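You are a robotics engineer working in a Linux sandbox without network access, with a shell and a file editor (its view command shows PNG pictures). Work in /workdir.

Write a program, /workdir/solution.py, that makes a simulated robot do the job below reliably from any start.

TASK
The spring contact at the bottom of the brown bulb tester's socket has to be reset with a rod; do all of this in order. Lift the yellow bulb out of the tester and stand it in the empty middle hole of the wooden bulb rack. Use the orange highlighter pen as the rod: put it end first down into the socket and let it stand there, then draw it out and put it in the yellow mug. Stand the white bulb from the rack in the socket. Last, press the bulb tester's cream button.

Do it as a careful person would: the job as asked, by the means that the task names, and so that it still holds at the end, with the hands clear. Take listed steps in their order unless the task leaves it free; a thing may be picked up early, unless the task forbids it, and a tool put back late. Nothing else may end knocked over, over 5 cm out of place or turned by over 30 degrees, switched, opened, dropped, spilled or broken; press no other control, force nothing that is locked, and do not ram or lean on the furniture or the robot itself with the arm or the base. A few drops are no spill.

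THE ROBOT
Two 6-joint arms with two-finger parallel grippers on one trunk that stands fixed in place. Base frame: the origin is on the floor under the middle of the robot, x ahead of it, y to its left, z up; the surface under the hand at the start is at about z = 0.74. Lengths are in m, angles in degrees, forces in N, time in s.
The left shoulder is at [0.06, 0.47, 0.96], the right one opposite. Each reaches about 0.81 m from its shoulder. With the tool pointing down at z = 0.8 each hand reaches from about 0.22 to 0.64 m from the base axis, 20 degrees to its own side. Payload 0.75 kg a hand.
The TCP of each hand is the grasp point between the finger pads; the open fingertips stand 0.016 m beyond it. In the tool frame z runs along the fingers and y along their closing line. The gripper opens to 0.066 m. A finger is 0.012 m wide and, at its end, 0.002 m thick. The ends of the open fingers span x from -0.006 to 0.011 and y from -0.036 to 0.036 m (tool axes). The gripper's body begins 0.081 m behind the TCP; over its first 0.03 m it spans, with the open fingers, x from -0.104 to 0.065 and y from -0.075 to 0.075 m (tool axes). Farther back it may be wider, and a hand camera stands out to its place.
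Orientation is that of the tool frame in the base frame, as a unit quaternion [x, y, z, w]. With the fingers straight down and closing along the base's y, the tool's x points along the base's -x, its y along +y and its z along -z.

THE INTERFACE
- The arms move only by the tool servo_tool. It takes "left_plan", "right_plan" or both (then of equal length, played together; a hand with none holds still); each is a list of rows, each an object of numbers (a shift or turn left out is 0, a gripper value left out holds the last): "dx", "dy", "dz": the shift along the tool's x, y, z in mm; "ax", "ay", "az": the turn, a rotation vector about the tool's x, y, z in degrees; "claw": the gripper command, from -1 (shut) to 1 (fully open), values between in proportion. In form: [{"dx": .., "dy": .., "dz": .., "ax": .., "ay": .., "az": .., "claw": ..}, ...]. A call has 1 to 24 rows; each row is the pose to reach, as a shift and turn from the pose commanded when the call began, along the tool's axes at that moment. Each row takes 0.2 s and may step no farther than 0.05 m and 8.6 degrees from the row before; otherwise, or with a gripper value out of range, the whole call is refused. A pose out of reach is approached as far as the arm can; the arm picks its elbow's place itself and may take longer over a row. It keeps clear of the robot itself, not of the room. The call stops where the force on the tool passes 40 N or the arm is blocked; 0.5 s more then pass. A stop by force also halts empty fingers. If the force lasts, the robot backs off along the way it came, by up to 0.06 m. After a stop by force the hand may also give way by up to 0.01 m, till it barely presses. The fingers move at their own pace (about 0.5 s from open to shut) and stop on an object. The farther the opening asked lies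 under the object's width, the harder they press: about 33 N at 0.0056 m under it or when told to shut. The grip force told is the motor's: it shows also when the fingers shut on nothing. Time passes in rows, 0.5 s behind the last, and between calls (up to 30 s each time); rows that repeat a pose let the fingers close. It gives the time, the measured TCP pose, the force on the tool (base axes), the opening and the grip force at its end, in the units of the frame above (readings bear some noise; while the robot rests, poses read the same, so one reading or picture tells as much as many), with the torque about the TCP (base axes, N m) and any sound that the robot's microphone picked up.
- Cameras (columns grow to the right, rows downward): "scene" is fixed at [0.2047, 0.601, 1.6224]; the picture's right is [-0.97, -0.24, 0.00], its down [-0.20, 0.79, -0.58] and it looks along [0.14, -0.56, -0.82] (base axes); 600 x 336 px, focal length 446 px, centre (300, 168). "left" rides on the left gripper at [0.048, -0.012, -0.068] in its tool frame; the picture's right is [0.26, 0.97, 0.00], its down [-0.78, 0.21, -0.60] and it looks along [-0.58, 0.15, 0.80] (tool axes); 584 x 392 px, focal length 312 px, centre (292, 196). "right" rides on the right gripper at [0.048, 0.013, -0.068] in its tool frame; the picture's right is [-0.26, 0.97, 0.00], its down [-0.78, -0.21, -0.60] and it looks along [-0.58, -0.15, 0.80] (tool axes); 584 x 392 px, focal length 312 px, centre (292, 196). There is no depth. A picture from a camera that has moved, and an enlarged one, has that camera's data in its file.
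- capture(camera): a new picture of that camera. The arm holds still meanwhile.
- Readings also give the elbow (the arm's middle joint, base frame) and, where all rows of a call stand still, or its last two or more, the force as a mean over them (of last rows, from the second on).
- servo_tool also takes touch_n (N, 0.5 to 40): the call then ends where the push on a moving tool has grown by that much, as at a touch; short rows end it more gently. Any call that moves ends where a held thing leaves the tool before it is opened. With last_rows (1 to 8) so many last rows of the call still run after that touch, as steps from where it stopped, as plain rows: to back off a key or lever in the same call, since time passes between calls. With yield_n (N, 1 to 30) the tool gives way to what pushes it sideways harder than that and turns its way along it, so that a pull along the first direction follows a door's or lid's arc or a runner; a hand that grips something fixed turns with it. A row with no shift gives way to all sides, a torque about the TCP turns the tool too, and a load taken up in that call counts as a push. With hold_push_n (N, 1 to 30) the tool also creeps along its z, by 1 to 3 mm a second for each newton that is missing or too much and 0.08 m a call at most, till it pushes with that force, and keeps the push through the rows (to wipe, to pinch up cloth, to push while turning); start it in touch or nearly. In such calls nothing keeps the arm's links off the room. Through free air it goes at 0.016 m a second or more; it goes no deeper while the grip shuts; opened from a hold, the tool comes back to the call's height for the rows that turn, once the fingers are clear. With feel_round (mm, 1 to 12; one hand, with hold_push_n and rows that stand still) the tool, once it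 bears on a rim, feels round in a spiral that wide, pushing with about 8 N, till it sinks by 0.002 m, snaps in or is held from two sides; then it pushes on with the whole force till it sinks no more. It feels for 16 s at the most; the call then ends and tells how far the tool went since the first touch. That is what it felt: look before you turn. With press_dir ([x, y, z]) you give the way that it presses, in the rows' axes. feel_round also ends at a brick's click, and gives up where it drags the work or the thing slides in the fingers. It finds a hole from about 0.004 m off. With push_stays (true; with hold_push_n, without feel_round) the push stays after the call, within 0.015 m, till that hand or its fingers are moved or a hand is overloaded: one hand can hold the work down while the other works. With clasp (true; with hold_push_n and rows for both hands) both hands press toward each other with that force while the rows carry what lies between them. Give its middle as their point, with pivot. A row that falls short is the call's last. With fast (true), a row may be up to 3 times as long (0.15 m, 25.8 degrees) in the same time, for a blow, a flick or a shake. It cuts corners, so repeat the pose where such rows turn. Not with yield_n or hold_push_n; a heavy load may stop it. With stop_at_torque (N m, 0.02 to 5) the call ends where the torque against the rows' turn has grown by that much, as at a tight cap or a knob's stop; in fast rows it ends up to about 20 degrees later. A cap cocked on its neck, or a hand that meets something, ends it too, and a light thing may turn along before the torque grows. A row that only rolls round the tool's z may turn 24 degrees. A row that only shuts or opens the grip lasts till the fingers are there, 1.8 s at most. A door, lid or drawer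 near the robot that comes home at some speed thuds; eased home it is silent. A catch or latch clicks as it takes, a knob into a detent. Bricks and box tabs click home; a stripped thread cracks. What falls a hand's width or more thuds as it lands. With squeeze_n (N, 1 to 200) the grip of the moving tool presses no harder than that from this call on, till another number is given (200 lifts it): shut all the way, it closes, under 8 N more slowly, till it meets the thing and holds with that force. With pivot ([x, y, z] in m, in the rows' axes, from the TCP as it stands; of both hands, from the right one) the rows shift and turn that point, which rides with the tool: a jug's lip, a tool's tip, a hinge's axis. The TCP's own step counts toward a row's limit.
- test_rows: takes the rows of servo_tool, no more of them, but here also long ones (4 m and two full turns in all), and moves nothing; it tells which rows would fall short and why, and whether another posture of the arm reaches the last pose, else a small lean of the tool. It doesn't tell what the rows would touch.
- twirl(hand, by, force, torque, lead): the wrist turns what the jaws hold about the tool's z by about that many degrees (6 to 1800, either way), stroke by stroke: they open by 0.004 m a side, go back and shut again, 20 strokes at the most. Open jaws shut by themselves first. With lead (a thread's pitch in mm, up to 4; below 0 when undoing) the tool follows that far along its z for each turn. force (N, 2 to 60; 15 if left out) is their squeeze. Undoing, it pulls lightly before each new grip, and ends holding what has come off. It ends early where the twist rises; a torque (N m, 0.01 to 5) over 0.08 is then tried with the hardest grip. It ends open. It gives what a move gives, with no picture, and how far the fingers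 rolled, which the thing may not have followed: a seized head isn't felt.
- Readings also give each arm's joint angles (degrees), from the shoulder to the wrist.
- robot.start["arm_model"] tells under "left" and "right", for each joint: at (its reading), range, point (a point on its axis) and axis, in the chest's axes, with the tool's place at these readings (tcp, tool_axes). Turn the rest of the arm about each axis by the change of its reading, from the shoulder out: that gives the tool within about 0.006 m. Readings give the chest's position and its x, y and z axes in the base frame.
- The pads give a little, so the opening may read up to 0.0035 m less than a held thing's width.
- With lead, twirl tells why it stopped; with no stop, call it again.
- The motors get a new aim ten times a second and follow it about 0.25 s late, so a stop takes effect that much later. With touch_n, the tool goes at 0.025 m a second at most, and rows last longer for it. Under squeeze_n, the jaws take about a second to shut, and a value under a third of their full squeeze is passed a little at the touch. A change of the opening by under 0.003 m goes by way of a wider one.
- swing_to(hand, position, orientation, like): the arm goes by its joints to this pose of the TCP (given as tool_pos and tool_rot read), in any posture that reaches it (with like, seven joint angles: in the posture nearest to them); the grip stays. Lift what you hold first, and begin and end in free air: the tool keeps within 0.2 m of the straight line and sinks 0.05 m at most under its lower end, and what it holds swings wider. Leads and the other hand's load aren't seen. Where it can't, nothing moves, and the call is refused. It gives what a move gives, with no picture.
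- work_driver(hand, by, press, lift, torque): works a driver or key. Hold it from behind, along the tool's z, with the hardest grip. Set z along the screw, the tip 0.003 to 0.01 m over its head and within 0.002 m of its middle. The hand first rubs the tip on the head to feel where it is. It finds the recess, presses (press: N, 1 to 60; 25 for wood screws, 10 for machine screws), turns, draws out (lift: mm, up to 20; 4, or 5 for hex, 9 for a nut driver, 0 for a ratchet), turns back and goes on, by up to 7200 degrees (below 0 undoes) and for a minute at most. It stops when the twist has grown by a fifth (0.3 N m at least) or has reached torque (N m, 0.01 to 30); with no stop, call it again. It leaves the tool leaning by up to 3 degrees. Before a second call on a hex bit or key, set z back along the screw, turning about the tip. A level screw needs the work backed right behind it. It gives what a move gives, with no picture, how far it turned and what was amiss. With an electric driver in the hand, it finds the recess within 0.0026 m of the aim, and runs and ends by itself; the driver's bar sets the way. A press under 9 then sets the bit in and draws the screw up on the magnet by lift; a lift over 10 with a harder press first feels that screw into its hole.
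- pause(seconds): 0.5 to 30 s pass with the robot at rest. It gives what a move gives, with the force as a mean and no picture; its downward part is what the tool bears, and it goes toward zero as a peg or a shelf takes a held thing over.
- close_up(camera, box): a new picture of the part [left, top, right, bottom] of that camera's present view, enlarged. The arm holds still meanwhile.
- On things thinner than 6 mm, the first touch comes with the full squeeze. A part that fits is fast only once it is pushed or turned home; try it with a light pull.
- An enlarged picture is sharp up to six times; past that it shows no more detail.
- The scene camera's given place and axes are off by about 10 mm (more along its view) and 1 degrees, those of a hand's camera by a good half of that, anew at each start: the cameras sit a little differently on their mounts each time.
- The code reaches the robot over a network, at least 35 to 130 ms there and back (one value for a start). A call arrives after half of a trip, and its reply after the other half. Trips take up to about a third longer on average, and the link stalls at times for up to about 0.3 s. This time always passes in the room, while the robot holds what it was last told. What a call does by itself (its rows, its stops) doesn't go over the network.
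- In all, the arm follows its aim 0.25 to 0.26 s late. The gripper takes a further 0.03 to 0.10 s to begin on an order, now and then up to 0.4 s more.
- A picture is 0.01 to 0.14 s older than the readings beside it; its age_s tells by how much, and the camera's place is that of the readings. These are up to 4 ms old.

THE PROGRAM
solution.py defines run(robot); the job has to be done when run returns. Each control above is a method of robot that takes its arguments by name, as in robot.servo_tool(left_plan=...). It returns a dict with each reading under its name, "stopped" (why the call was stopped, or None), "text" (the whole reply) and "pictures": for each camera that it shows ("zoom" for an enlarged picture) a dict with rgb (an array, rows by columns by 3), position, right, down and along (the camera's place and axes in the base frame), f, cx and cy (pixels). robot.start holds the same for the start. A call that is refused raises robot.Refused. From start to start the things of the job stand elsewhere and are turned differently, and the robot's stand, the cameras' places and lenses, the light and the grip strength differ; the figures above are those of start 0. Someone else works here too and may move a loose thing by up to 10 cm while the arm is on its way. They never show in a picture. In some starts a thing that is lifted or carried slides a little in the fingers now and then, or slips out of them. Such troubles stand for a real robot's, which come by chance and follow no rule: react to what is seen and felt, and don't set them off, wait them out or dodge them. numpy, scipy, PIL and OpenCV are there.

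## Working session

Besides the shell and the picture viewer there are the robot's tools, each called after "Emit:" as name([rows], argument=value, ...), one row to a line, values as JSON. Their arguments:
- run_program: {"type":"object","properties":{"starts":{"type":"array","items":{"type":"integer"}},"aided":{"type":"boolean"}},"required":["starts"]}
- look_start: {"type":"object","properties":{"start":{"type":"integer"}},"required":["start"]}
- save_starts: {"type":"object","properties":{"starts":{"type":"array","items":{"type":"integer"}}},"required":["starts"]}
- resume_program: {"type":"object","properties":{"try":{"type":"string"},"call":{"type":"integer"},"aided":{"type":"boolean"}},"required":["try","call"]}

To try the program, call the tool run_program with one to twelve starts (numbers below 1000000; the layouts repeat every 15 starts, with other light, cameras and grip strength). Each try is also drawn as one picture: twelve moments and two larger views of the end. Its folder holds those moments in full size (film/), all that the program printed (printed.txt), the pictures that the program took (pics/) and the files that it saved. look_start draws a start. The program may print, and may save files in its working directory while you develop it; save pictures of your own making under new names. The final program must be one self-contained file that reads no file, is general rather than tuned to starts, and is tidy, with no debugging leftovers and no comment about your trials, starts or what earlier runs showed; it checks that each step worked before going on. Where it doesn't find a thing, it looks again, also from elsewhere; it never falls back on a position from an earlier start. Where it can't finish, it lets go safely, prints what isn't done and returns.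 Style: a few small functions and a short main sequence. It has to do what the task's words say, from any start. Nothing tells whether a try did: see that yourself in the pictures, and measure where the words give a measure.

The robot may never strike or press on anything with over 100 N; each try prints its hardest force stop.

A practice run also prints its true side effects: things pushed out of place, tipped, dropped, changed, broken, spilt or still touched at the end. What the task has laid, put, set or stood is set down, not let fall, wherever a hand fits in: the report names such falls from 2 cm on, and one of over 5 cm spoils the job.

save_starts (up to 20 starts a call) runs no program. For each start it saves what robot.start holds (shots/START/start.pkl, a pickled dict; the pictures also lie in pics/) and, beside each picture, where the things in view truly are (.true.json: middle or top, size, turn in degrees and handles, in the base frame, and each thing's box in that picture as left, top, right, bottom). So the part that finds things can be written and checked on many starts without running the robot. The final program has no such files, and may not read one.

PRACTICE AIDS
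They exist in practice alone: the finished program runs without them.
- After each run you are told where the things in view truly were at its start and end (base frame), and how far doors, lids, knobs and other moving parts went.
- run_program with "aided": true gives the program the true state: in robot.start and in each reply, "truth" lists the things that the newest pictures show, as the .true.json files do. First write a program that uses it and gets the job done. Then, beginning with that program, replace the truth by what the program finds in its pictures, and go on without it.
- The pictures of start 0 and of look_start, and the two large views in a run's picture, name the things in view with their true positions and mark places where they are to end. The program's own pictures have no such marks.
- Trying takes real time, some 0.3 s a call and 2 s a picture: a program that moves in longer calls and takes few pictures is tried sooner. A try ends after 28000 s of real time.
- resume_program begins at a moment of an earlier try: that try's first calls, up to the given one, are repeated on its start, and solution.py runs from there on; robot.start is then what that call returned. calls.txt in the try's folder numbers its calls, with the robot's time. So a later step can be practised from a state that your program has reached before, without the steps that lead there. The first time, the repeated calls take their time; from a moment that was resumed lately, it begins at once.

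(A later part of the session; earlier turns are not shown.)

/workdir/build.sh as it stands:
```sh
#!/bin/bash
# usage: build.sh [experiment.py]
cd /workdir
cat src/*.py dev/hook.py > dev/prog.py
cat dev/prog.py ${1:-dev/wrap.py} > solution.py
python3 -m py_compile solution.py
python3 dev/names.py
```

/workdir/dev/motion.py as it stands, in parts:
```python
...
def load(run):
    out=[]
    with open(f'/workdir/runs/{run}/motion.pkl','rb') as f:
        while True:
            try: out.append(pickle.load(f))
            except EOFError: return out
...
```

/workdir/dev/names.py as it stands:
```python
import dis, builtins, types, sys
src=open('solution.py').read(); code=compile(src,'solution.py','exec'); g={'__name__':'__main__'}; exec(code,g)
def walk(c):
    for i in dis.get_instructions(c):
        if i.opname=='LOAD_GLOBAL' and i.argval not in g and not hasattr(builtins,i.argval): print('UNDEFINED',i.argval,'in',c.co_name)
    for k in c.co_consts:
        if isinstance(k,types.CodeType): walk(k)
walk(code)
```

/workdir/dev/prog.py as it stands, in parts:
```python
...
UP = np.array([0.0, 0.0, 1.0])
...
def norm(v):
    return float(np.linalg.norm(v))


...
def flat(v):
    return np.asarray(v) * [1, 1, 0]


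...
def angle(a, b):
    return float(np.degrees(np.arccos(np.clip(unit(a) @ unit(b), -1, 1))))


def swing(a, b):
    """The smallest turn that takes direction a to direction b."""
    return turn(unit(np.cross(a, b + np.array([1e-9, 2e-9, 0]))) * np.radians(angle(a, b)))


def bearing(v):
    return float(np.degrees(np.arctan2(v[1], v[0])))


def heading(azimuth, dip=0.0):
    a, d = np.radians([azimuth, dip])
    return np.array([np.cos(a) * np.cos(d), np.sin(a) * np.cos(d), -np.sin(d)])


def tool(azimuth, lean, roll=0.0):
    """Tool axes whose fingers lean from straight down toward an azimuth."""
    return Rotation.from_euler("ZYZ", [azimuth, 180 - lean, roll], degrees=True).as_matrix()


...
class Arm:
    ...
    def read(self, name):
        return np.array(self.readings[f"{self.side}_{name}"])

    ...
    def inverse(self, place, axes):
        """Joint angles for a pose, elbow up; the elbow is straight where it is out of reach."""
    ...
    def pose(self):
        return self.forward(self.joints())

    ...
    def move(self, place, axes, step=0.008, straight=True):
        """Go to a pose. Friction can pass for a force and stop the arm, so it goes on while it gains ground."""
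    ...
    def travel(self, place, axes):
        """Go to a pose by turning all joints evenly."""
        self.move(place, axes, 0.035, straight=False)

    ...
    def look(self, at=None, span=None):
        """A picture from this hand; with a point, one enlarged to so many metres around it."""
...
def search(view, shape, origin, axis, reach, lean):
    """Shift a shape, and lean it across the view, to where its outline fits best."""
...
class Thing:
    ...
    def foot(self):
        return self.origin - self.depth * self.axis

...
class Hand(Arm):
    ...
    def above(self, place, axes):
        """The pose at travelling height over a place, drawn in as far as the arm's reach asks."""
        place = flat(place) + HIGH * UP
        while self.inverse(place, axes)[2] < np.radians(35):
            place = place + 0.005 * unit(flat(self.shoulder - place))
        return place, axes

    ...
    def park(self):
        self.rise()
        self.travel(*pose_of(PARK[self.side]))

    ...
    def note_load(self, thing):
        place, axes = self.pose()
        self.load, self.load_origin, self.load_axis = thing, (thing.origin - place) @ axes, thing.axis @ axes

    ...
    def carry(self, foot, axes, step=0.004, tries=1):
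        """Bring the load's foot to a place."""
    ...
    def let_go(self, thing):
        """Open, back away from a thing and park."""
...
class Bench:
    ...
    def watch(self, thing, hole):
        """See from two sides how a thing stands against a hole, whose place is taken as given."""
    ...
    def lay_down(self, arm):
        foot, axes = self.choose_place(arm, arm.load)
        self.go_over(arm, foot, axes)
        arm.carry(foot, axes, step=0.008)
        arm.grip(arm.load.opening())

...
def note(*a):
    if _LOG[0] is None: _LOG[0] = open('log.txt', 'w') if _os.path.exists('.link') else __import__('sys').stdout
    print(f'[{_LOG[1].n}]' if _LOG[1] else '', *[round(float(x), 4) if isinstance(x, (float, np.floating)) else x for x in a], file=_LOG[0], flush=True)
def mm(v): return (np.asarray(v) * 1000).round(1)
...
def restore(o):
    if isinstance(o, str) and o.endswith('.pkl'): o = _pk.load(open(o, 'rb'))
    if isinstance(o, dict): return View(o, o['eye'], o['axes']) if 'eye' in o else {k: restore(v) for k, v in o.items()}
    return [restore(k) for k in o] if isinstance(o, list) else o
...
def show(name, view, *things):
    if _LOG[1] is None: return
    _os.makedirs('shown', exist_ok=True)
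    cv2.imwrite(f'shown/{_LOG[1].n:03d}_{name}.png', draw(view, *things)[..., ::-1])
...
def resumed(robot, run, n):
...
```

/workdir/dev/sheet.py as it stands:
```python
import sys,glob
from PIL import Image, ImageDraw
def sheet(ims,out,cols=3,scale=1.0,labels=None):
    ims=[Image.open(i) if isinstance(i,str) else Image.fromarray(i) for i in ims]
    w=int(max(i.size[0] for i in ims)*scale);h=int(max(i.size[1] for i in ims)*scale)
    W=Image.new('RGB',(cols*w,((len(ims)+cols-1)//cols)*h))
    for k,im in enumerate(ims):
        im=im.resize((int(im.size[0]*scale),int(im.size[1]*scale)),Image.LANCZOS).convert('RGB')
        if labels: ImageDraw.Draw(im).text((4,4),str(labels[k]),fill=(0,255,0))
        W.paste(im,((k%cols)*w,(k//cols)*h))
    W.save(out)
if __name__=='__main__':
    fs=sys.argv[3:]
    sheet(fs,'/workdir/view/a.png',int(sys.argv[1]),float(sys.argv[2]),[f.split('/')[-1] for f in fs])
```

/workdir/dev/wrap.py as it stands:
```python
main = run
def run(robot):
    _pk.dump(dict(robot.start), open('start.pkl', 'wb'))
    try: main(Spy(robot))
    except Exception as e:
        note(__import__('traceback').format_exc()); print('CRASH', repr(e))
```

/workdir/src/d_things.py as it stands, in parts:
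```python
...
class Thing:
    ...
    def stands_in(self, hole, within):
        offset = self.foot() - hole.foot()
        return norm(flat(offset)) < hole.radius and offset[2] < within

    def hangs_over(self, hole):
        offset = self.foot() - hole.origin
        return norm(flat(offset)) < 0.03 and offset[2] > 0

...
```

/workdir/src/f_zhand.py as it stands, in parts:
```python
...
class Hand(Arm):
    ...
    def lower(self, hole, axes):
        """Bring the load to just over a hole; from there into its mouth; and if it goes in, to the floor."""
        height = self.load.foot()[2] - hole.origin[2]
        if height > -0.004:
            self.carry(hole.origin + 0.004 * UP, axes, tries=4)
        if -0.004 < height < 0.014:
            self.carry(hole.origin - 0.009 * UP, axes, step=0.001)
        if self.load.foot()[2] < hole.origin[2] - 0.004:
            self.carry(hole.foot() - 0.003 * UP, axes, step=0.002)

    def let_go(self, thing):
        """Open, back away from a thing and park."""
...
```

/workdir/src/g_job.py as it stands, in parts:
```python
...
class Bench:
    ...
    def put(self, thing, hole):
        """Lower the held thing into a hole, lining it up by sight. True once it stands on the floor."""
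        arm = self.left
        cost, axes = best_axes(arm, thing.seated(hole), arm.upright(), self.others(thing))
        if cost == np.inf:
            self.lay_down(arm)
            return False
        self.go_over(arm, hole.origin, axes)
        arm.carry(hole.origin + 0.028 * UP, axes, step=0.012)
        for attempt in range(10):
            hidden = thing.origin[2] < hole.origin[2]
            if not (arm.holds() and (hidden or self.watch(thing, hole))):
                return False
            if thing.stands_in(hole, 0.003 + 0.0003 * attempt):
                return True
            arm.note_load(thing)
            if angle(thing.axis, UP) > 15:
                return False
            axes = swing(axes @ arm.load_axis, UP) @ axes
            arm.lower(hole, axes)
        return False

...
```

```bash
cd /workdir; python3 - <<'EOF'
import json,glob
for f in glob.glob('/workdir/shots/0/pics/*scene*.true.json'):
    d=json.load(open(f)); d=d if isinstance(d,list) else d.get('things',d)
    for t in d:
        if 'socket' in t['name'] or 'cup' in t['name']: print(t)
EOF
cat > dev/e54.py <<'EOF'
def run(robot):
    robot, b = resumed(robot, '025_start130', 197); arm = b.left
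    p, a = arm.pose(); arm.move(p + .05 * UP, a); arm.park()
    for dip, dist in ((55, .22), (62, .2)):
        az = bearing(b.socket.origin - b.right.shoulder)
        axes = tool(az + 10, 50)
        place = b.socket.origin - dist * heading(az, dip) - axes @ b.right.mount[0]
        note(np.degrees(b.right.inverse(place, axes)))
    b.lay_down(arm); arm.let_go(b.pen)
    for dip, dist in ((70, .16), (80, .15)):
        az = bearing(b.socket.origin - arm.shoulder)
        axes = tool(az, 30)
        place = b.socket.origin - dist * heading(az, dip) - axes @ arm.mount[0]
        note(np.degrees(arm.inverse(place, axes)), place)
        arm.travel(*arm.above(place, axes)); arm.move(place, axes)
        show('top', arm.look(b.socket.origin - .015 * UP, .06))
EOF
./build.sh dev/e54.py
```

```text
{'name': 'bulb rack middle cup', 'top': [0.5, -0.05, 0.75], 'size': [0.028, 0.028], 'yaw': -90.0}
{'name': 'bulb tester socket', 'top': [0.68, 0.15, 0.795], 'size': [0.028, 0.028], 'yaw': -90.0}
```

Emit:
resume_program(try="025_start130", call=197)

```text
start 130: the program ran to its end; ended at 395 s after 21 calls; force stops 0; side effects: none; picture: runs/031_start130/film.png
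truly, at the start (base frame, m): yellow light bulb middle [0.68, 0.15, 0.849], turned -90.0 degrees; bulb rack middle cup top [0.5, -0.05, 0.75], turned -90.0 degrees; highlighter middle [0.37, -0.09, 0.748], turned 167.0 degrees; bulb tester socket top [0.68, 0.15, 0.795], turned -90.0 degrees; mug middle [0.282, 0.224, 0.787], turned -169.0 degrees; white light bulb middle [0.5, 0.025, 0.804], turned -90.0 degrees; bulb tester test button middle [0.62, 0.11, 0.793], slid to -0.0 (shut 0.0, open 0.003); blue light bulb middle [0.5, -0.125, 0.804], turned -90.0 degrees; bulb rack middle [0.5, -0.05, 0.753], turned -90.0 degrees; D battery middle [0.485, 0.225, 0.759], turned -90.0 degrees; teal nine volt battery middle [0.485, 0.145, 0.752], turned -90.0 degrees; tape rewinder lid middle [0.654, -0.09, 0.811], turned to -0.0 degrees (shut 0.0, open 100.0); AA battery middle [0.52, 0.145, 0.751], turned -90.0 degrees; rechargeable AA battery middle [0.475, 0.295, 0.751], turned -90.0 degrees; battery tray middle [0.51, 0.215, 0.75], turned -90.0 degrees; C battery middle [0.535, 0.225, 0.756], turned -90.0 degrees
truly, at the end (base frame, m): yellow light bulb middle [0.501, -0.051, 0.804], turned -113.0 degrees; bulb rack middle cup top [0.501, -0.051, 0.75], turned -90.0 degrees; highlighter middle [0.248, -0.003, 0.749], turned 31.0 degrees; bulb tester socket top [0.68, 0.15, 0.795], turned -90.0 degrees; mug middle [0.282, 0.224, 0.787], turned -169.0 degrees; white light bulb middle [0.501, 0.024, 0.804], turned -90.0 degrees; bulb tester test button middle [0.62, 0.11, 0.793], slid to -0.0 (shut 0.0, open 0.003); bulb tester middle [0.66, 0.15, 0.778], turned -90.0 degrees; AA battery middle [0.542, 0.145, 0.751], turned -90.0 degrees; bulb tester cord middle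 [0.797, 0.149, 0.759]; C battery middle [0.535, 0.225, 0.756], turned -90.0 degrees; AA battery middle [0.52, 0.145, 0.751], turned -90.0 degrees; battery tray middle [0.51, 0.215, 0.75], turned -90.0 degrees; rechargeable AA battery middle [0.544, 0.295, 0.751], turned -90.0 degrees; battery charger lid middle [0.672, 0.36, 0.79], turned to -0.0 degrees (shut 0.0, open 100.0); teal nine volt battery middle [0.485, 0.145, 0.752], turned -90.0 degrees
truly, parts that move: bulb tester test button slides from 0 (shut) to 3 (open) mm: -0 at the start, -0 to -0 on the way, -0 at the end; tape rewinder lid turns from 0 (shut) to 100 (open) degrees: -0 at the start, -0 to -0 on the way, -0 at the end; battery charger start button slides from 0 (shut) to 3 (open) mm: -0 at the start, -0 to -0 on the way, -0 at the end; battery charger lid turns from 0 (shut) to 100 (open) degrees: -0 at the start, -0 to -0 on the way, -0 at the end; battery tester test button slides from 0 (shut) to 3 (open) mm: -0 at the start, -0 to -0 on the way, -0 at the end; battery tester plus contact slides from 0 (shut) to 1 (open) mm: -0 at the start, -0 to -0 on the way, -0 at the end; battery tester sliding contact slides from 0 (shut) to 20 (open) mm: 0 at the start, 0 to 0 on the way, 0 at the end
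```

```bash
cd /workdir; d=$(ls -dt runs/* | head -1); echo $d; grep -v width $d/log.txt | cut -c1-200;  python3 dev/sheet.py 2 1 $d/shown/*top.png
```

```text
runs/031_start130
[200] [ 42.1053  76.7822   0.      11.5405  54.4258 -14.7287]
[200] [ 42.2059  77.6223   0.      11.5706  53.5831 -14.8178]
[200] LAY 0.0 [ 0.1972 -0.0305  0.7485] [ 0.4978  0.023  -0.867 ]
[204]   carry [ 1.6 -3.2  5.3]
[210] [-25.8566  77.201    0.      -0.8061  72.8096   1.5722] [0.7228 0.1455 0.9319]
[214] [-25.9229  77.9501   0.      -0.7746  72.0596   1.5152] [0.7483 0.1323 0.9293]
```

View /workdir/view/a.png

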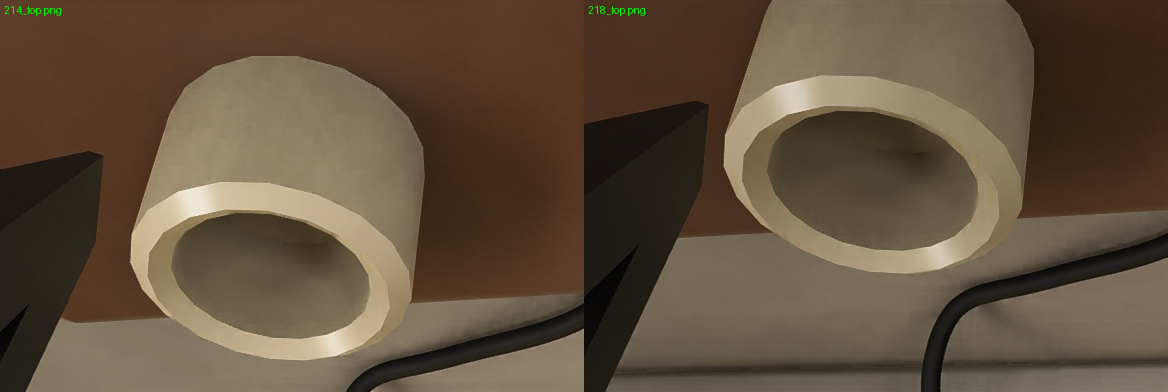

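```bash
cd /workdir; cat > dev/e54.py <<'EOF'
def run(robot):
    robot, b = resumed(robot, '025_start130', 197); arm = b.left
    p, a = arm.pose(); arm.move(p + .05 * UP, a); arm.park()
    b.lay_down(arm); arm.let_go(b.pen)
    for dip, dist in ((75, .17), (88, .17)):
        az = bearing(b.socket.origin - arm.shoulder)
        axes = tool(az, 66)
        place = b.socket.origin - dist * heading(az, dip) - axes @ arm.mount[0]
        note(np.degrees(arm.inverse(place, axes)), place)
        arm.travel(*arm.above(place, axes)); arm.move(place, axes)
        show('top', arm.look(b.socket.origin - .015 * UP, .07))
EOF
./build.sh dev/e54.py
```

```text
(no output)
```

Emit:
resume_program(try="025_start130", call=197)

```text
start 130: the program ran to its end; ended at 388 s after 21 calls; force stops 0; side effects: none; picture: runs/032_start130/film.png
truly, at the start (base frame, m): yellow light bulb middle [0.68, 0.15, 0.849], turned -90.0 degrees; bulb rack middle cup top [0.5, -0.05, 0.75], turned -90.0 degrees; highlighter middle [0.37, -0.09, 0.748], turned 167.0 degrees; bulb tester socket top [0.68, 0.15, 0.795], turned -90.0 degrees; mug middle [0.282, 0.224, 0.787], turned -169.0 degrees; white light bulb middle [0.5, 0.025, 0.804], turned -90.0 degrees; bulb tester test button middle [0.62, 0.11, 0.793], slid to -0.0 (shut 0.0, open 0.003); blue light bulb middle [0.5, -0.125, 0.804], turned -90.0 degrees; bulb rack middle [0.5, -0.05, 0.753], turned -90.0 degrees; D battery middle [0.485, 0.225, 0.759], turned -90.0 degrees; teal nine volt battery middle [0.485, 0.145, 0.752], turned -90.0 degrees; tape rewinder lid middle [0.654, -0.09, 0.811], turned to -0.0 degrees (shut 0.0, open 100.0); AA battery middle [0.52, 0.145, 0.751], turned -90.0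 degrees; rechargeable AA battery middle [0.475, 0.295, 0.751], turned -90.0 degrees; battery tray middle [0.51, 0.215, 0.75], turned -90.0 degrees; C battery middle [0.535, 0.225, 0.756], turned -90.0 degrees
truly, at the end (base frame, m): yellow light bulb middle [0.501, -0.051, 0.804], turned -113.0 degrees; bulb rack middle cup top [0.501, -0.051, 0.75], turned -90.0 degrees; highlighter middle [0.247, -0.004, 0.748], turned 32.0 degrees; bulb tester socket top [0.68, 0.15, 0.795], turned -90.0 degrees; mug middle [0.282, 0.224, 0.787], turned -169.0 degrees; white light bulb middle [0.501, 0.024, 0.804], turned -90.0 degrees; bulb tester test button middle [0.62, 0.11, 0.793], slid to -0.0 (shut 0.0, open 0.003); bulb tester cord middle [0.797, 0.149, 0.759]; bulb tester middle [0.66, 0.15, 0.778], turned -90.0 degrees; bulb tester plug middle [0.9, 0.12, 0.782], turned -90.0 degrees; tape rewinder lid middle [0.654, -0.09, 0.811], turned to -0.0 degrees (shut 0.0, open 100.0); battery charger start button middle [0.613, 0.326, 0.789], slid to -0.0 (shut 0.0, open 0.003); AA battery middle [0.542, 0.145, 0.751], turned -90.0 degrees; battery charger lid middle [0.672, 0.36, 0.79], turned to -0.0 degrees (shut 0.0, open 100.0); C battery middle [0.535, 0.225, 0.756], turned -90.0 degrees; AA battery middle [0.52, 0.145, 0.751], turned -90.0 degrees
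truly, parts that move: bulb tester test button slides from 0 (shut) to 3 (open) mm: -0 at the start, -0 to -0 on the way, -0 at the end; tape rewinder lid turns from 0 (shut) to 100 (open) degrees: -0 at the start, -0 to -0 on the way, -0 at the end; battery charger start button slides from 0 (shut) to 3 (open) mm: -0 at the start, -0 to -0 on the way, -0 at the end; battery charger lid turns from 0 (shut) to 100 (open) degrees: -0 at the start, -0 to -0 on the way, -0 at the end; battery tester test button slides from 0 (shut) to 3 (open) mm: -0 at the start, -0 to -0 on the way, -0 at the end; battery tester plus contact slides from 0 (shut) to 1 (open) mm: -0 at the start, -0 to -0 on the way, -0 at the end; battery tester sliding contact slides from 0 (shut) to 20 (open) mm: 0 at the start, 0 to 0 on the way, 0 at the end
```

```bash
cd /workdir; d=$(ls -dt runs/* | head -1); echo $d; grep -v width $d/log.txt | cut -c1-200;  python3 dev/sheet.py 2 1 $d/shown/*top.png
```

```text
runs/032_start130
[200] LAY 0.0 [ 0.1972 -0.0305  0.7485] [ 0.4978  0.023  -0.867 ]
[204]   carry [ 1.2 -3.6  6.1]
[210] [-25.6769  62.7882  30.2364  -4.3799  21.0411   4.7887] [0.7369 0.1382 1.0027]
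[214] [-25.7843  77.9859   0.      -2.5038  36.0486   2.6809] [0.7707 0.1207 1.0084]
```

View /workdir/view/a.png

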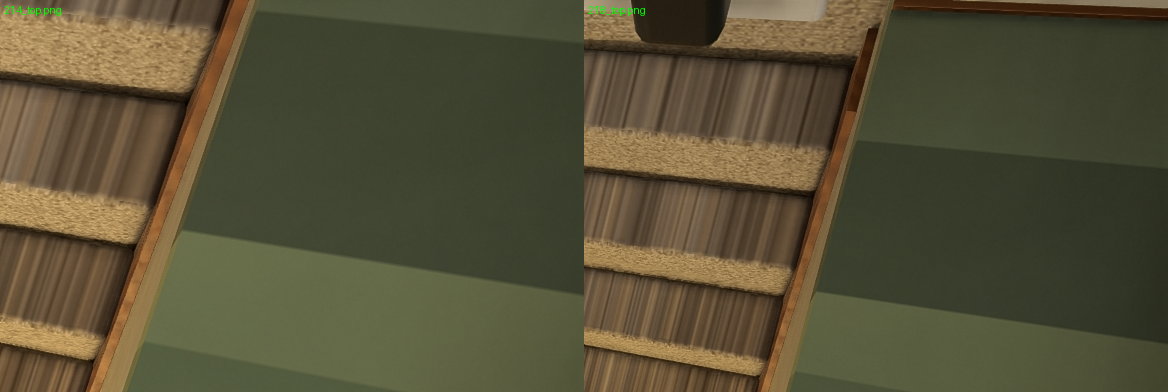

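```bash
cd /workdir; sed -i 's/axes = tool(az, 66)/axes = tool(az, 55, 200)/; s/((75, .17), (88, .17))/((72, .15), (86, .15))/' dev/e54.py; ./build.sh dev/e54.py
```

```text
(no output)
```

Emit:
resume_program(try="025_start130", call=197)

```text
start 130: the program ran to its end; ended at 396 s after 22 calls; force stops 0; side effects: none; picture: runs/033_start130/film.png
truly, at the start (base frame, m): yellow light bulb middle [0.68, 0.15, 0.849], turned -90.0 degrees; bulb rack middle cup top [0.5, -0.05, 0.75], turned -90.0 degrees; highlighter middle [0.37, -0.09, 0.748], turned 167.0 degrees; bulb tester socket top [0.68, 0.15, 0.795], turned -90.0 degrees; mug middle [0.282, 0.224, 0.787], turned -169.0 degrees; white light bulb middle [0.5, 0.025, 0.804], turned -90.0 degrees; bulb tester test button middle [0.62, 0.11, 0.793], slid to -0.0 (shut 0.0, open 0.003); blue light bulb middle [0.5, -0.125, 0.804], turned -90.0 degrees; bulb rack middle [0.5, -0.05, 0.753], turned -90.0 degrees; D battery middle [0.485, 0.225, 0.759], turned -90.0 degrees; teal nine volt battery middle [0.485, 0.145, 0.752], turned -90.0 degrees; tape rewinder lid middle [0.654, -0.09, 0.811], turned to -0.0 degrees (shut 0.0, open 100.0); AA battery middle [0.52, 0.145, 0.751], turned -90.0 degrees; rechargeable AA battery middle [0.475, 0.295, 0.751], turned -90.0 degrees; battery tray middle [0.51, 0.215, 0.75], turned -90.0 degrees; C battery middle [0.535, 0.225, 0.756], turned -90.0 degrees
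truly, at the end (base frame, m): yellow light bulb middle [0.501, -0.051, 0.804], turned -113.0 degrees; bulb rack middle cup top [0.501, -0.051, 0.75], turned -90.0 degrees; highlighter middle [0.247, -0.005, 0.748], turned 31.0 degrees; bulb tester socket top [0.68, 0.15, 0.795], turned -90.0 degrees; mug middle [0.282, 0.224, 0.787], turned -169.0 degrees; white light bulb middle [0.501, 0.024, 0.804], turned -90.0 degrees; bulb tester test button middle [0.62, 0.11, 0.793], slid to -0.0 (shut 0.0, open 0.003); bulb tester centre contact middle [0.68, 0.15, 0.795], slid to -0.0 (shut 0.0, open 0.003); bulb tester middle [0.66, 0.15, 0.778], turned -90.0 degrees; bulb tester cord middle [0.797, 0.149, 0.759]; AA battery middle [0.542, 0.145, 0.751], turned -90.0 degrees; AA battery middle [0.52, 0.145, 0.751], turned -90.0 degrees; C battery middle [0.535, 0.225, 0.756], turned -90.0 degrees; bulb tester plug middle [0.9, 0.12, 0.782], turned -90.0 degrees; battery charger lid middle [0.672, 0.36, 0.79], turned to -0.0 degrees (shut 0.0, open 100.0); battery tray middle [0.51, 0.215, 0.75], turned -90.0 degrees
truly, parts that move: bulb tester test button slides from 0 (shut) to 3 (open) mm: -0 at the start, -0 to -0 on the way, -0 at the end; tape rewinder lid turns from 0 (shut) to 100 (open) degrees: -0 at the start, -0 to -0 on the way, -0 at the end; battery charger start button slides from 0 (shut) to 3 (open) mm: -0 at the start, -0 to -0 on the way, -0 at the end; battery charger lid turns from 0 (shut) to 100 (open) degrees: -0 at the start, -0 to -0 on the way, -0 at the end; battery tester test button slides from 0 (shut) to 3 (open) mm: -0 at the start, -0 to -0 on the way, -0 at the end; battery tester plus contact slides from 0 (shut) to 1 (open) mm: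 -0 at the start, -0 to -0 on the way, -0 at the end; battery tester sliding contact slides from 0 (shut) to 20 (open) mm: 0 at the start, 0 to 0 on the way, 0 at the end; bulb tester centre contact slides from 0 (shut) to 3 (open) mm: -0 at the start, -0 to -0 on the way, -0 at the end
```

```bash
cd /workdir; d=$(ls -dt runs/* | head -1); echo $d; grep -v width $d/log.txt | cut -c1-200;  python3 dev/sheet.py 2 1 $d/shown/*top.png
```

```text
runs/033_start130
[200] LAY 0.0 [ 0.1972 -0.0305  0.7485] [ 0.4978  0.023  -0.867 ]
[204]   carry [ 1.6 -4.   5.8]
[210] [ -27.088    57.7411   59.6246   -1.9041    7.6389 -157.9356] [0.6725 0.1555 0.8707]
[215] [ -27.1077   64.9635   43.9218   -0.8533   16.1167 -159.0144] [0.7044 0.139  0.8777]
```

View /workdir/view/a.png

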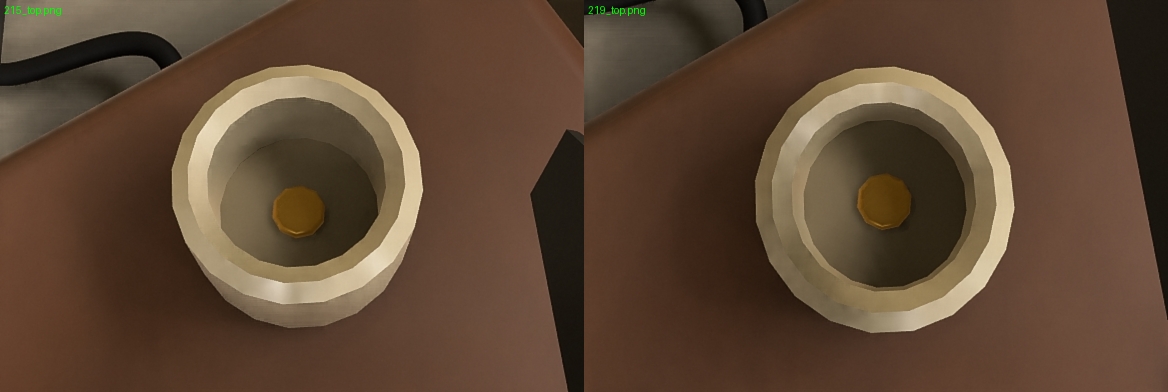

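```bash
cd /workdir; ./build.sh; head -5 dev/t13.py; cat > dev/t51.py <<'EOF'
from prog import *
import glob,re
for f in sorted(glob.glob('/workdir/runs/02[345]_*/log.txt')):
    L=open(f).read().split('\n'); d=f[:-8]
    for i,l in enumerate(L):
        if 'RESTS highlighter socket True' in l:
            out=[]
            for k in [k for k in L[:i] if 'watch' in k][-2:]:
                n=int(re.match(r'\[(\d+)',k)[1]); foot=np.array(re.search(r'watch \[(.*?)\]',k)[1].split(),float)
                p=restore(sorted(glob.glob(f'{d}/kept/{n:03d}_*highlighter.pkl'))[0]); o,a,fit=p['got']
                out+=['foot',foot[:2],'mid',(foot+61*a)[:2].round(1),'lean',np.degrees(a[:2]).round(1)]
            print(d[-3:],f"{p['shape']:2d}",*out)
EOF
cd dev; python3 t51.py | sort -k2,2n | sed -E 's/ +/ /g'
```

```text
import sys,glob,pickle,time; sys.path.insert(0,'/workdir/dev')
from prog import *
class Rb: pass
def arms(s):
    r=Rb(); r.start=pickle.load(open((glob.glob(f'/workdir/shots/{s}/start.pkl')+glob.glob(f'/workdir/runs/*_start{s}/start.pkl'))[0],'rb')); rd=dict(r.start)
113 -1 foot [ 0.8 -1.2] mid [ 0.7 -0.8] lean [-0.1 0.4] foot [ 0.4 -1. ] mid [ 0.9 -1.2] lean [ 0.4 -0.2]
115 -1 foot [ 0.5 -0.1] mid [0.4 0.1] lean [-0.1 0.2] foot [-0.2 -0.2] mid [-0.4 -0.2] lean [-0.1 0. ]
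118 -1 foot [ 0.3 -1. ] mid [ 0.2 -0.4] lean [-0.1 0.6] foot [-0.7 -1.1] mid [-0.3 -1. ] lean [0.4 0.1]
121 -1 foot [ 0.2 -1. ] mid [ 0.1 -0.5] lean [-0.1 0.5] foot [-0.1 -0.9] mid [-0.5 -1.3] lean [-0.4 -0.4]
122 -1 foot [-0.2 -0.9] mid [-0.3 -0.7] lean [-0.1 0.2] foot [-0.7 -1. ] mid [-0.6 -1. ] lean [ 0.1 -0. ]
123 -1 foot [ 1.3 -0.2] mid [1.2 0.3] lean [-0.1 0.4] foot [ 0.4 -0.1] mid [ 0.7 -0.4] lean [ 0.3 -0.3]
124 -1 foot [ 1.1 -1.4] mid [ 0.8 -1.4] lean [-0.3 -0. ] foot [-0.2 -1.7] mid [ 0.2 -1.9] lean [ 0.4 -0.2]
125 -1 foot [0.4 0.7] mid [0.1 0.6] lean [-0.2 -0.1] foot [-0.7 0.4] mid [-0.5 0.3] lean [ 0.2 -0.1]
128 -1 foot [-0.6 -1.9] mid [-0.3 -1.1] lean [0.3 0.7] foot [-1.4 -1.4] mid [-0.8 -1.7] lean [ 0.6 -0.3]
129 -1 foot [ 0.8 -2. ] mid [ 0.5 -1.9] lean [-0.3 0.1] foot [ 0.1 -2. ] mid [-0. -2.1] lean [-0.1 -0.1]
133 -1 foot [ 1.3 -0.1] mid [1.1 0. ] lean [-0.2 0.1] foot [0.9 0.1] mid [ 0.9 -0.2] lean [-0. -0.3]
136 -1 foot [ 1.5 -0.4] mid [1.3 0.2] lean [-0.2 0.6] foot [ 1. -0.6] mid [ 1. -0.5] lean [0. 0.1]
137 -1 foot [ 1.2 -0.7] mid [ 1.1 -0.3] lean [-0.1 0.4] foot [ 1. -1.] mid [ 1.3 -0.9] lean [0.3 0.1]
138 -1 foot [ 0.4 -0.6] mid [ 0.5 -0.2] lean [0.1 0.3] foot [-0.5 -0.9] mid [ 0.1 -1.3] lean [ 0.5 -0.4]
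139 -1 foot [2.2 1. ] mid [1.9 1.1] lean [-0.3 0.1] foot [1.7 0.7] mid [1.9 0.5] lean [ 0.2 -0.2]
141 -1 foot [ 0.7 -0.4] mid [ 0.2 -0. ] lean [-0.4 0.4] foot [ 0. -0.6] mid [ 0.1 -0.8] lean [ 0.1 -0.2]
116 1 foot [1.7 0.1] mid [1.3 0.1] lean [-0.4 -0. ] foot [ 2.1 -0.1] mid [ 1.2 -0.8] lean [-0.9 -0.6]
117 1 foot [ 1.8 -1.1] mid [ 1.3 -1. ] lean [-0.5 0.1] foot [ 2.2 -0.8] mid [ 1.3 -1.2] lean [-0.9 -0.4]
119 1 foot [0.9 0.1] mid [0.7 0.3] lean [-0.2 0.2] foot [ 0.1 -0.3] mid [-0.4 -0.8] lean [-0.5 -0.4]
120 1 foot [ 0.6 -0.2] mid [ 0.2 -0.5] lean [-0.4 -0.3] foot [ 0.6 -0.6] mid [ 0. -0.6] lean [-0.6 0. ]
126 1 foot [3.1 0.8] mid [2.4 0.7] lean [-0.7 -0.1] foot [3.2 0.9] mid [2.8 0.3] lean [-0.4 -0.6]
131 1 foot [ 2.1 -0. ] mid [1.6 0.1] lean [-0.5 0.1] foot [ 2.2 -0.1] mid [ 1.5 -0.7] lean [-0.7 -0.6]
132 1 foot [ 1.3 -0. ] mid [ 1. -0.] lean [-0.2 -0. ] foot [1.7 0.2] mid [ 0.6 -0.3] lean [-1. -0.5]
134 1 foot [0.5 0.6] mid [0.3 0.5] lean [-0.2 -0.1] foot [0.8 0.6] mid [-0.1 0.2] lean [-0.9 -0.4]
135 1 foot [ 1.3 -1.1] mid [ 0.7 -1. ] lean [-0.6 0.1] foot [ 2.4 -0.2] mid [ 1.1 -1. ] lean [-1.2 -0.7]
140 1 foot [1.9 1.1] mid [1.3 1. ] lean [-0.5 -0. ] foot [2.1 1.4] mid [1.3 0.7] lean [-0.8 -0.6]
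```

```bash
cd /workdir; grep -n "watch" runs/024_start126/log.txt | sed -n '6,10p'; cat > dev/e55.py <<'EOF'
def run(robot):
    s = _os.getcwd().split('start')[1]
    robot, b = resumed(robot, *{'130': ('025_start130', 197), '126': ('024_start126', 227)}[s]); arm = b.left; thing, hole = b.pen, b.socket
    axes = arm.pose()[1]; b.watch(thing, hole)
    for k, (lift, push, step) in enumerate([(.004, .003, .002), (.003, .0015, .002), (.003, .0015, .001)] * 6):
        arm.note_load(thing); axes = swing(axes @ arm.load_axis, UP) @ axes
        arm.carry(hole.foot() + lift * UP, axes, step=0.002, tries=3); e1 = mm(thing.foot() - hole.foot())
        arm.carry(hole.foot() - push * UP, axes, step=step); e2 = mm(thing.origin - hole.foot() - .061 * UP)
        b.watch(thing, hole)
        note('R', k % 3, e1, e2, mm(thing.origin - hole.foot() - .061 * UP), angle(thing.axis, UP), robot.T['highlighter']['centre'])
EOF
./build.sh dev/e55.py
```

```text
73:[209] watch [ 6.  -4.3 27. ] 4.4489 True None 14.6
78:[218] watch [1.2 0.7 4.7] 0.8485 True None 14.6
85:[227] watch [  3.1   0.8 -22.1] 0.6874 True None 14.6
91:[239] watch [  3.2   0.9 -22.4] 0.7394 True None 65.7
103:[259] watch [ 1.7 -0.1 13.4] 0.7766 True None 14.3
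```

Emit:
resume_program(try="025_start130", call=197, aided=true)

```text
start 130: the program ran to its end; ended at 547 s after 141 calls; force stops 0; side effects: highlighter is still touched; picture: runs/034_start130/film.png
truly, at the start (base frame, m): yellow light bulb middle [0.68, 0.15, 0.849], turned -90.0 degrees; bulb rack middle cup top [0.5, -0.05, 0.75], turned -90.0 degrees; highlighter middle [0.37, -0.09, 0.748], turned 167.0 degrees; bulb tester socket top [0.68, 0.15, 0.795], turned -90.0 degrees; mug middle [0.282, 0.224, 0.787], turned -169.0 degrees; white light bulb middle [0.5, 0.025, 0.804], turned -90.0 degrees; bulb tester test button middle [0.62, 0.11, 0.793], slid to -0.0 (shut 0.0, open 0.003); blue light bulb middle [0.5, -0.125, 0.804], turned -90.0 degrees; bulb rack middle [0.5, -0.05, 0.753], turned -90.0 degrees; D battery middle [0.485, 0.225, 0.759], turned -90.0 degrees; teal nine volt battery middle [0.485, 0.145, 0.752], turned -90.0 degrees; tape rewinder lid middle [0.654, -0.09, 0.811], turned to -0.0 degrees (shut 0.0, open 100.0); AA battery middle [0.52, 0.145, 0.751], turned -90.0 degrees; rechargeable AA battery middle [0.475, 0.295, 0.751], turned -90.0 degrees; battery tray middle [0.51, 0.215, 0.75], turned -90.0 degrees; C battery middle [0.535, 0.225, 0.756], turned -90.0 degrees
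truly, at the end (base frame, m): yellow light bulb middle [0.501, -0.051, 0.804], turned -113.0 degrees; highlighter middle [0.68, 0.149, 0.856], turned 34.0 degrees; bulb tester socket top [0.68, 0.15, 0.795], turned -90.0 degrees; mug middle [0.282, 0.224, 0.787], turned -169.0 degrees; white light bulb middle [0.501, 0.024, 0.804], turned -90.0 degrees; bulb tester test button middle [0.62, 0.11, 0.793], slid to -0.0 (shut 0.0, open 0.003); bulb tester middle [0.66, 0.15, 0.778], turned -90.0 degrees; bulb tester cord middle [0.797, 0.149, 0.759]; AA battery middle [0.542, 0.145, 0.751], turned -90.0 degrees; C battery middle [0.535, 0.225, 0.756], turned -90.0 degrees; battery charger start button middle [0.613, 0.326, 0.789], slid to -0.0 (shut 0.0, open 0.003); AA battery middle [0.52, 0.145, 0.751], turned -90.0 degrees; battery charger lid middle [0.672, 0.36, 0.79], turned to -0.0 degrees (shut 0.0, open 100.0); battery tray middle [0.51, 0.215, 0.75], turned -90.0 degrees; teal nine volt battery middle [0.485, 0.145, 0.752], turned -90.0 degrees; rechargeable AA battery middle [0.544, 0.295, 0.751], turned -90.0 degrees
truly, parts that move: bulb tester test button slides from 0 (shut) to 3 (open) mm: -0 at the start, -0 to -0 on the way, -0 at the end; tape rewinder lid turns from 0 (shut) to 100 (open) degrees: -0 at the start, -0 to -0 on the way, -0 at the end; battery charger start button slides from 0 (shut) to 3 (open) mm: -0 at the start, -0 to -0 on the way, -0 at the end; battery charger lid turns from 0 (shut) to 100 (open) degrees: -0 at the start, -0 to -0 on the way, -0 at the end
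```

```bash
cd /workdir; d=$(ls -dt runs/* | head -1); echo $d; grep " R " $d/log.txt | cut -d' ' -f3- | sed -E 's/ +/ /g' | sort -s -k1,1
```

```text
runs/034_start130
0 [0. 0.1 0.8] [0.1 0.1 0.8] [0.1 0.1 1.5] 0.0859 [0.68, 0.15, 0.858]
0 [-0.6 0.8 2.2] [0.9 0. 0.1] [0.5 0.6 0.2] 0.4332 [0.68, 0.151, 0.856]
0 [-0.5 0.1 1. ] [ 0.1 -0.6 0.2] [-0.1 -0.2 0.2] 0.4133 [0.68, 0.15, 0.856]
0 [-0. 0.4 0.2] [-0.3 0.7 0.2] [-0.4 0.7 0.2] 0.4271 [0.679, 0.151, 0.856]
0 [-0.8 0.8 2.1] [ 0.4 -1.2 0. ] [-0.1 -1. 0.4] 0.239 [0.68, 0.149, 0.856]
0 [1. 0.4 4.6] [ 0.6 -0.7 0.2] [ 0.6 -0.4 0.2] 0.4016 [0.68, 0.15, 0.856]
1 [0.2 0.1 1.5] [0.1 0.1 1.5] [ 0.4 -0.1 2.5] 0.1273 [0.68, 0.15, 0.858]
1 [-0.2 -0.5 3.8] [ 1.2 -0.6 1.2] [ 1.1 -1.1 1.5] 0.3531 [0.681, 0.149, 0.857]
1 [ 0.2 -0.5 0.2] [-0.1 -0.2 0.2] [-0.3 0.1 0.2] 0.4965 [0.68, 0.15, 0.856]
1 [-0.1 0.4 0.2] [-0.4 0.7 0.2] [-0.4 0.9 0.3] 0.3903 [0.679, 0.151, 0.856]
1 [-0.2 -0.2 1.9] [-0.3 -0.2 1.9] [-0.4 0.4 1.6] 0.4402 [0.679, 0.151, 0.857]
1 [-0.7 -0.2 2. ] [0.1 0.1 0.3] [ 0.4 -0.5 1.1] 0.1771 [0.68, 0.149, 0.857]
2 [ 0.5 -0.2 2.5] [ 0.2 -0.7 0.1] [-0.5 -1.6 1. ] 0.1853 [0.679, 0.149, 0.857]
2 [-0.1 0.2 1. ] [-0. 0. 1.] [-0.4 0. 1. ] 0.1261 [0.679, 0.15, 0.857]
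2 [ 0. -0.2 0.2] [-0.3 0.1 0.2] [-0.3 0.7 0.2] 0.4281 [0.679, 0.151, 0.856]
2 [-0.1 0.6 0.3] [-0.4 0.9 0.3] [-0.4 1. 0.4] 0.5165 [0.679, 0.151, 0.856]
2 [-0.4 0.8 1.9] [ 0.5 -0.4 0.8] [ 0.1 -1.1 0.6] 0.2986 [0.68, 0.149, 0.856]
2 [ 0.6 -0.5 1.1] [ 0.8 -0.8 0.1] [ 0.1 -0.8 0.1] 0.4438 [0.68, 0.149, 0.856]
```

```bash
cd /workdir; cp -r src old/src_0830; cat dev/edit.py; python3 - <<'EOF'
def sub(f,a,b):
    s=open(f).read(); assert s.count(a)==1,(f,a,s.count(a)); open(f,'w').write(s.replace(a,b))
sub('src/f_zhand.py','''        if self.load.foot()[2] < hole.origin[2] - 0.004:
''','''        if self.load.foot()[2] < hole.origin[2] - 0.004:
            if self.load.loose_in(hole):
                self.carry(hole.foot() + 0.006 * UP, axes, step=0.002, tries=3)
''')
sub('src/d_things.py','''    def hangs_over(self''','''    def loose_in(self, hole):
        return self.radius < hole.radius

    def balances_in(self, hole, within):
        """What the walls don't hold up must stand in the middle, as the socket's contact is small and raised."""
        return not self.loose_in(hole) or norm(flat(self.origin - hole.origin)) < within

    def hangs_over(self''')
sub('src/g_job.py','''            if thing.stands_in(hole, 0.003 + 0.0003 * attempt):
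                return True
''','''            leeway = 0.001 + 0.0001 * attempt
            if thing.stands_in(hole, 3 * leeway) and (hidden or thing.balances_in(hole, leeway)):
                return True
''')
EOF
./build.sh; cd dev; timeout 500 python3 mock.py 2>&1 | tail -5
```

```text
def sub(p,*pairs):
    s=open(p).read()
    for a,b in pairs:
        assert s.count(a)==1,(p,a,s.count(a)); s=s.replace(a,b)
    open(p,'w').write(s)
def cut(p,a,b,new):
    s=open(p).read(); i=s.index(a); j=s.index(b,i+1) if b else len(s)
    open(p,'w').write(s[:i]+new+s[j:])
Traceback (most recent call last):
  File "/workdir/dev/mock.py", line 41, in <module>
    for k in range(int(sys.argv[1])):
                       ~~~~~~~~^^^
IndexError: list index out of range
```

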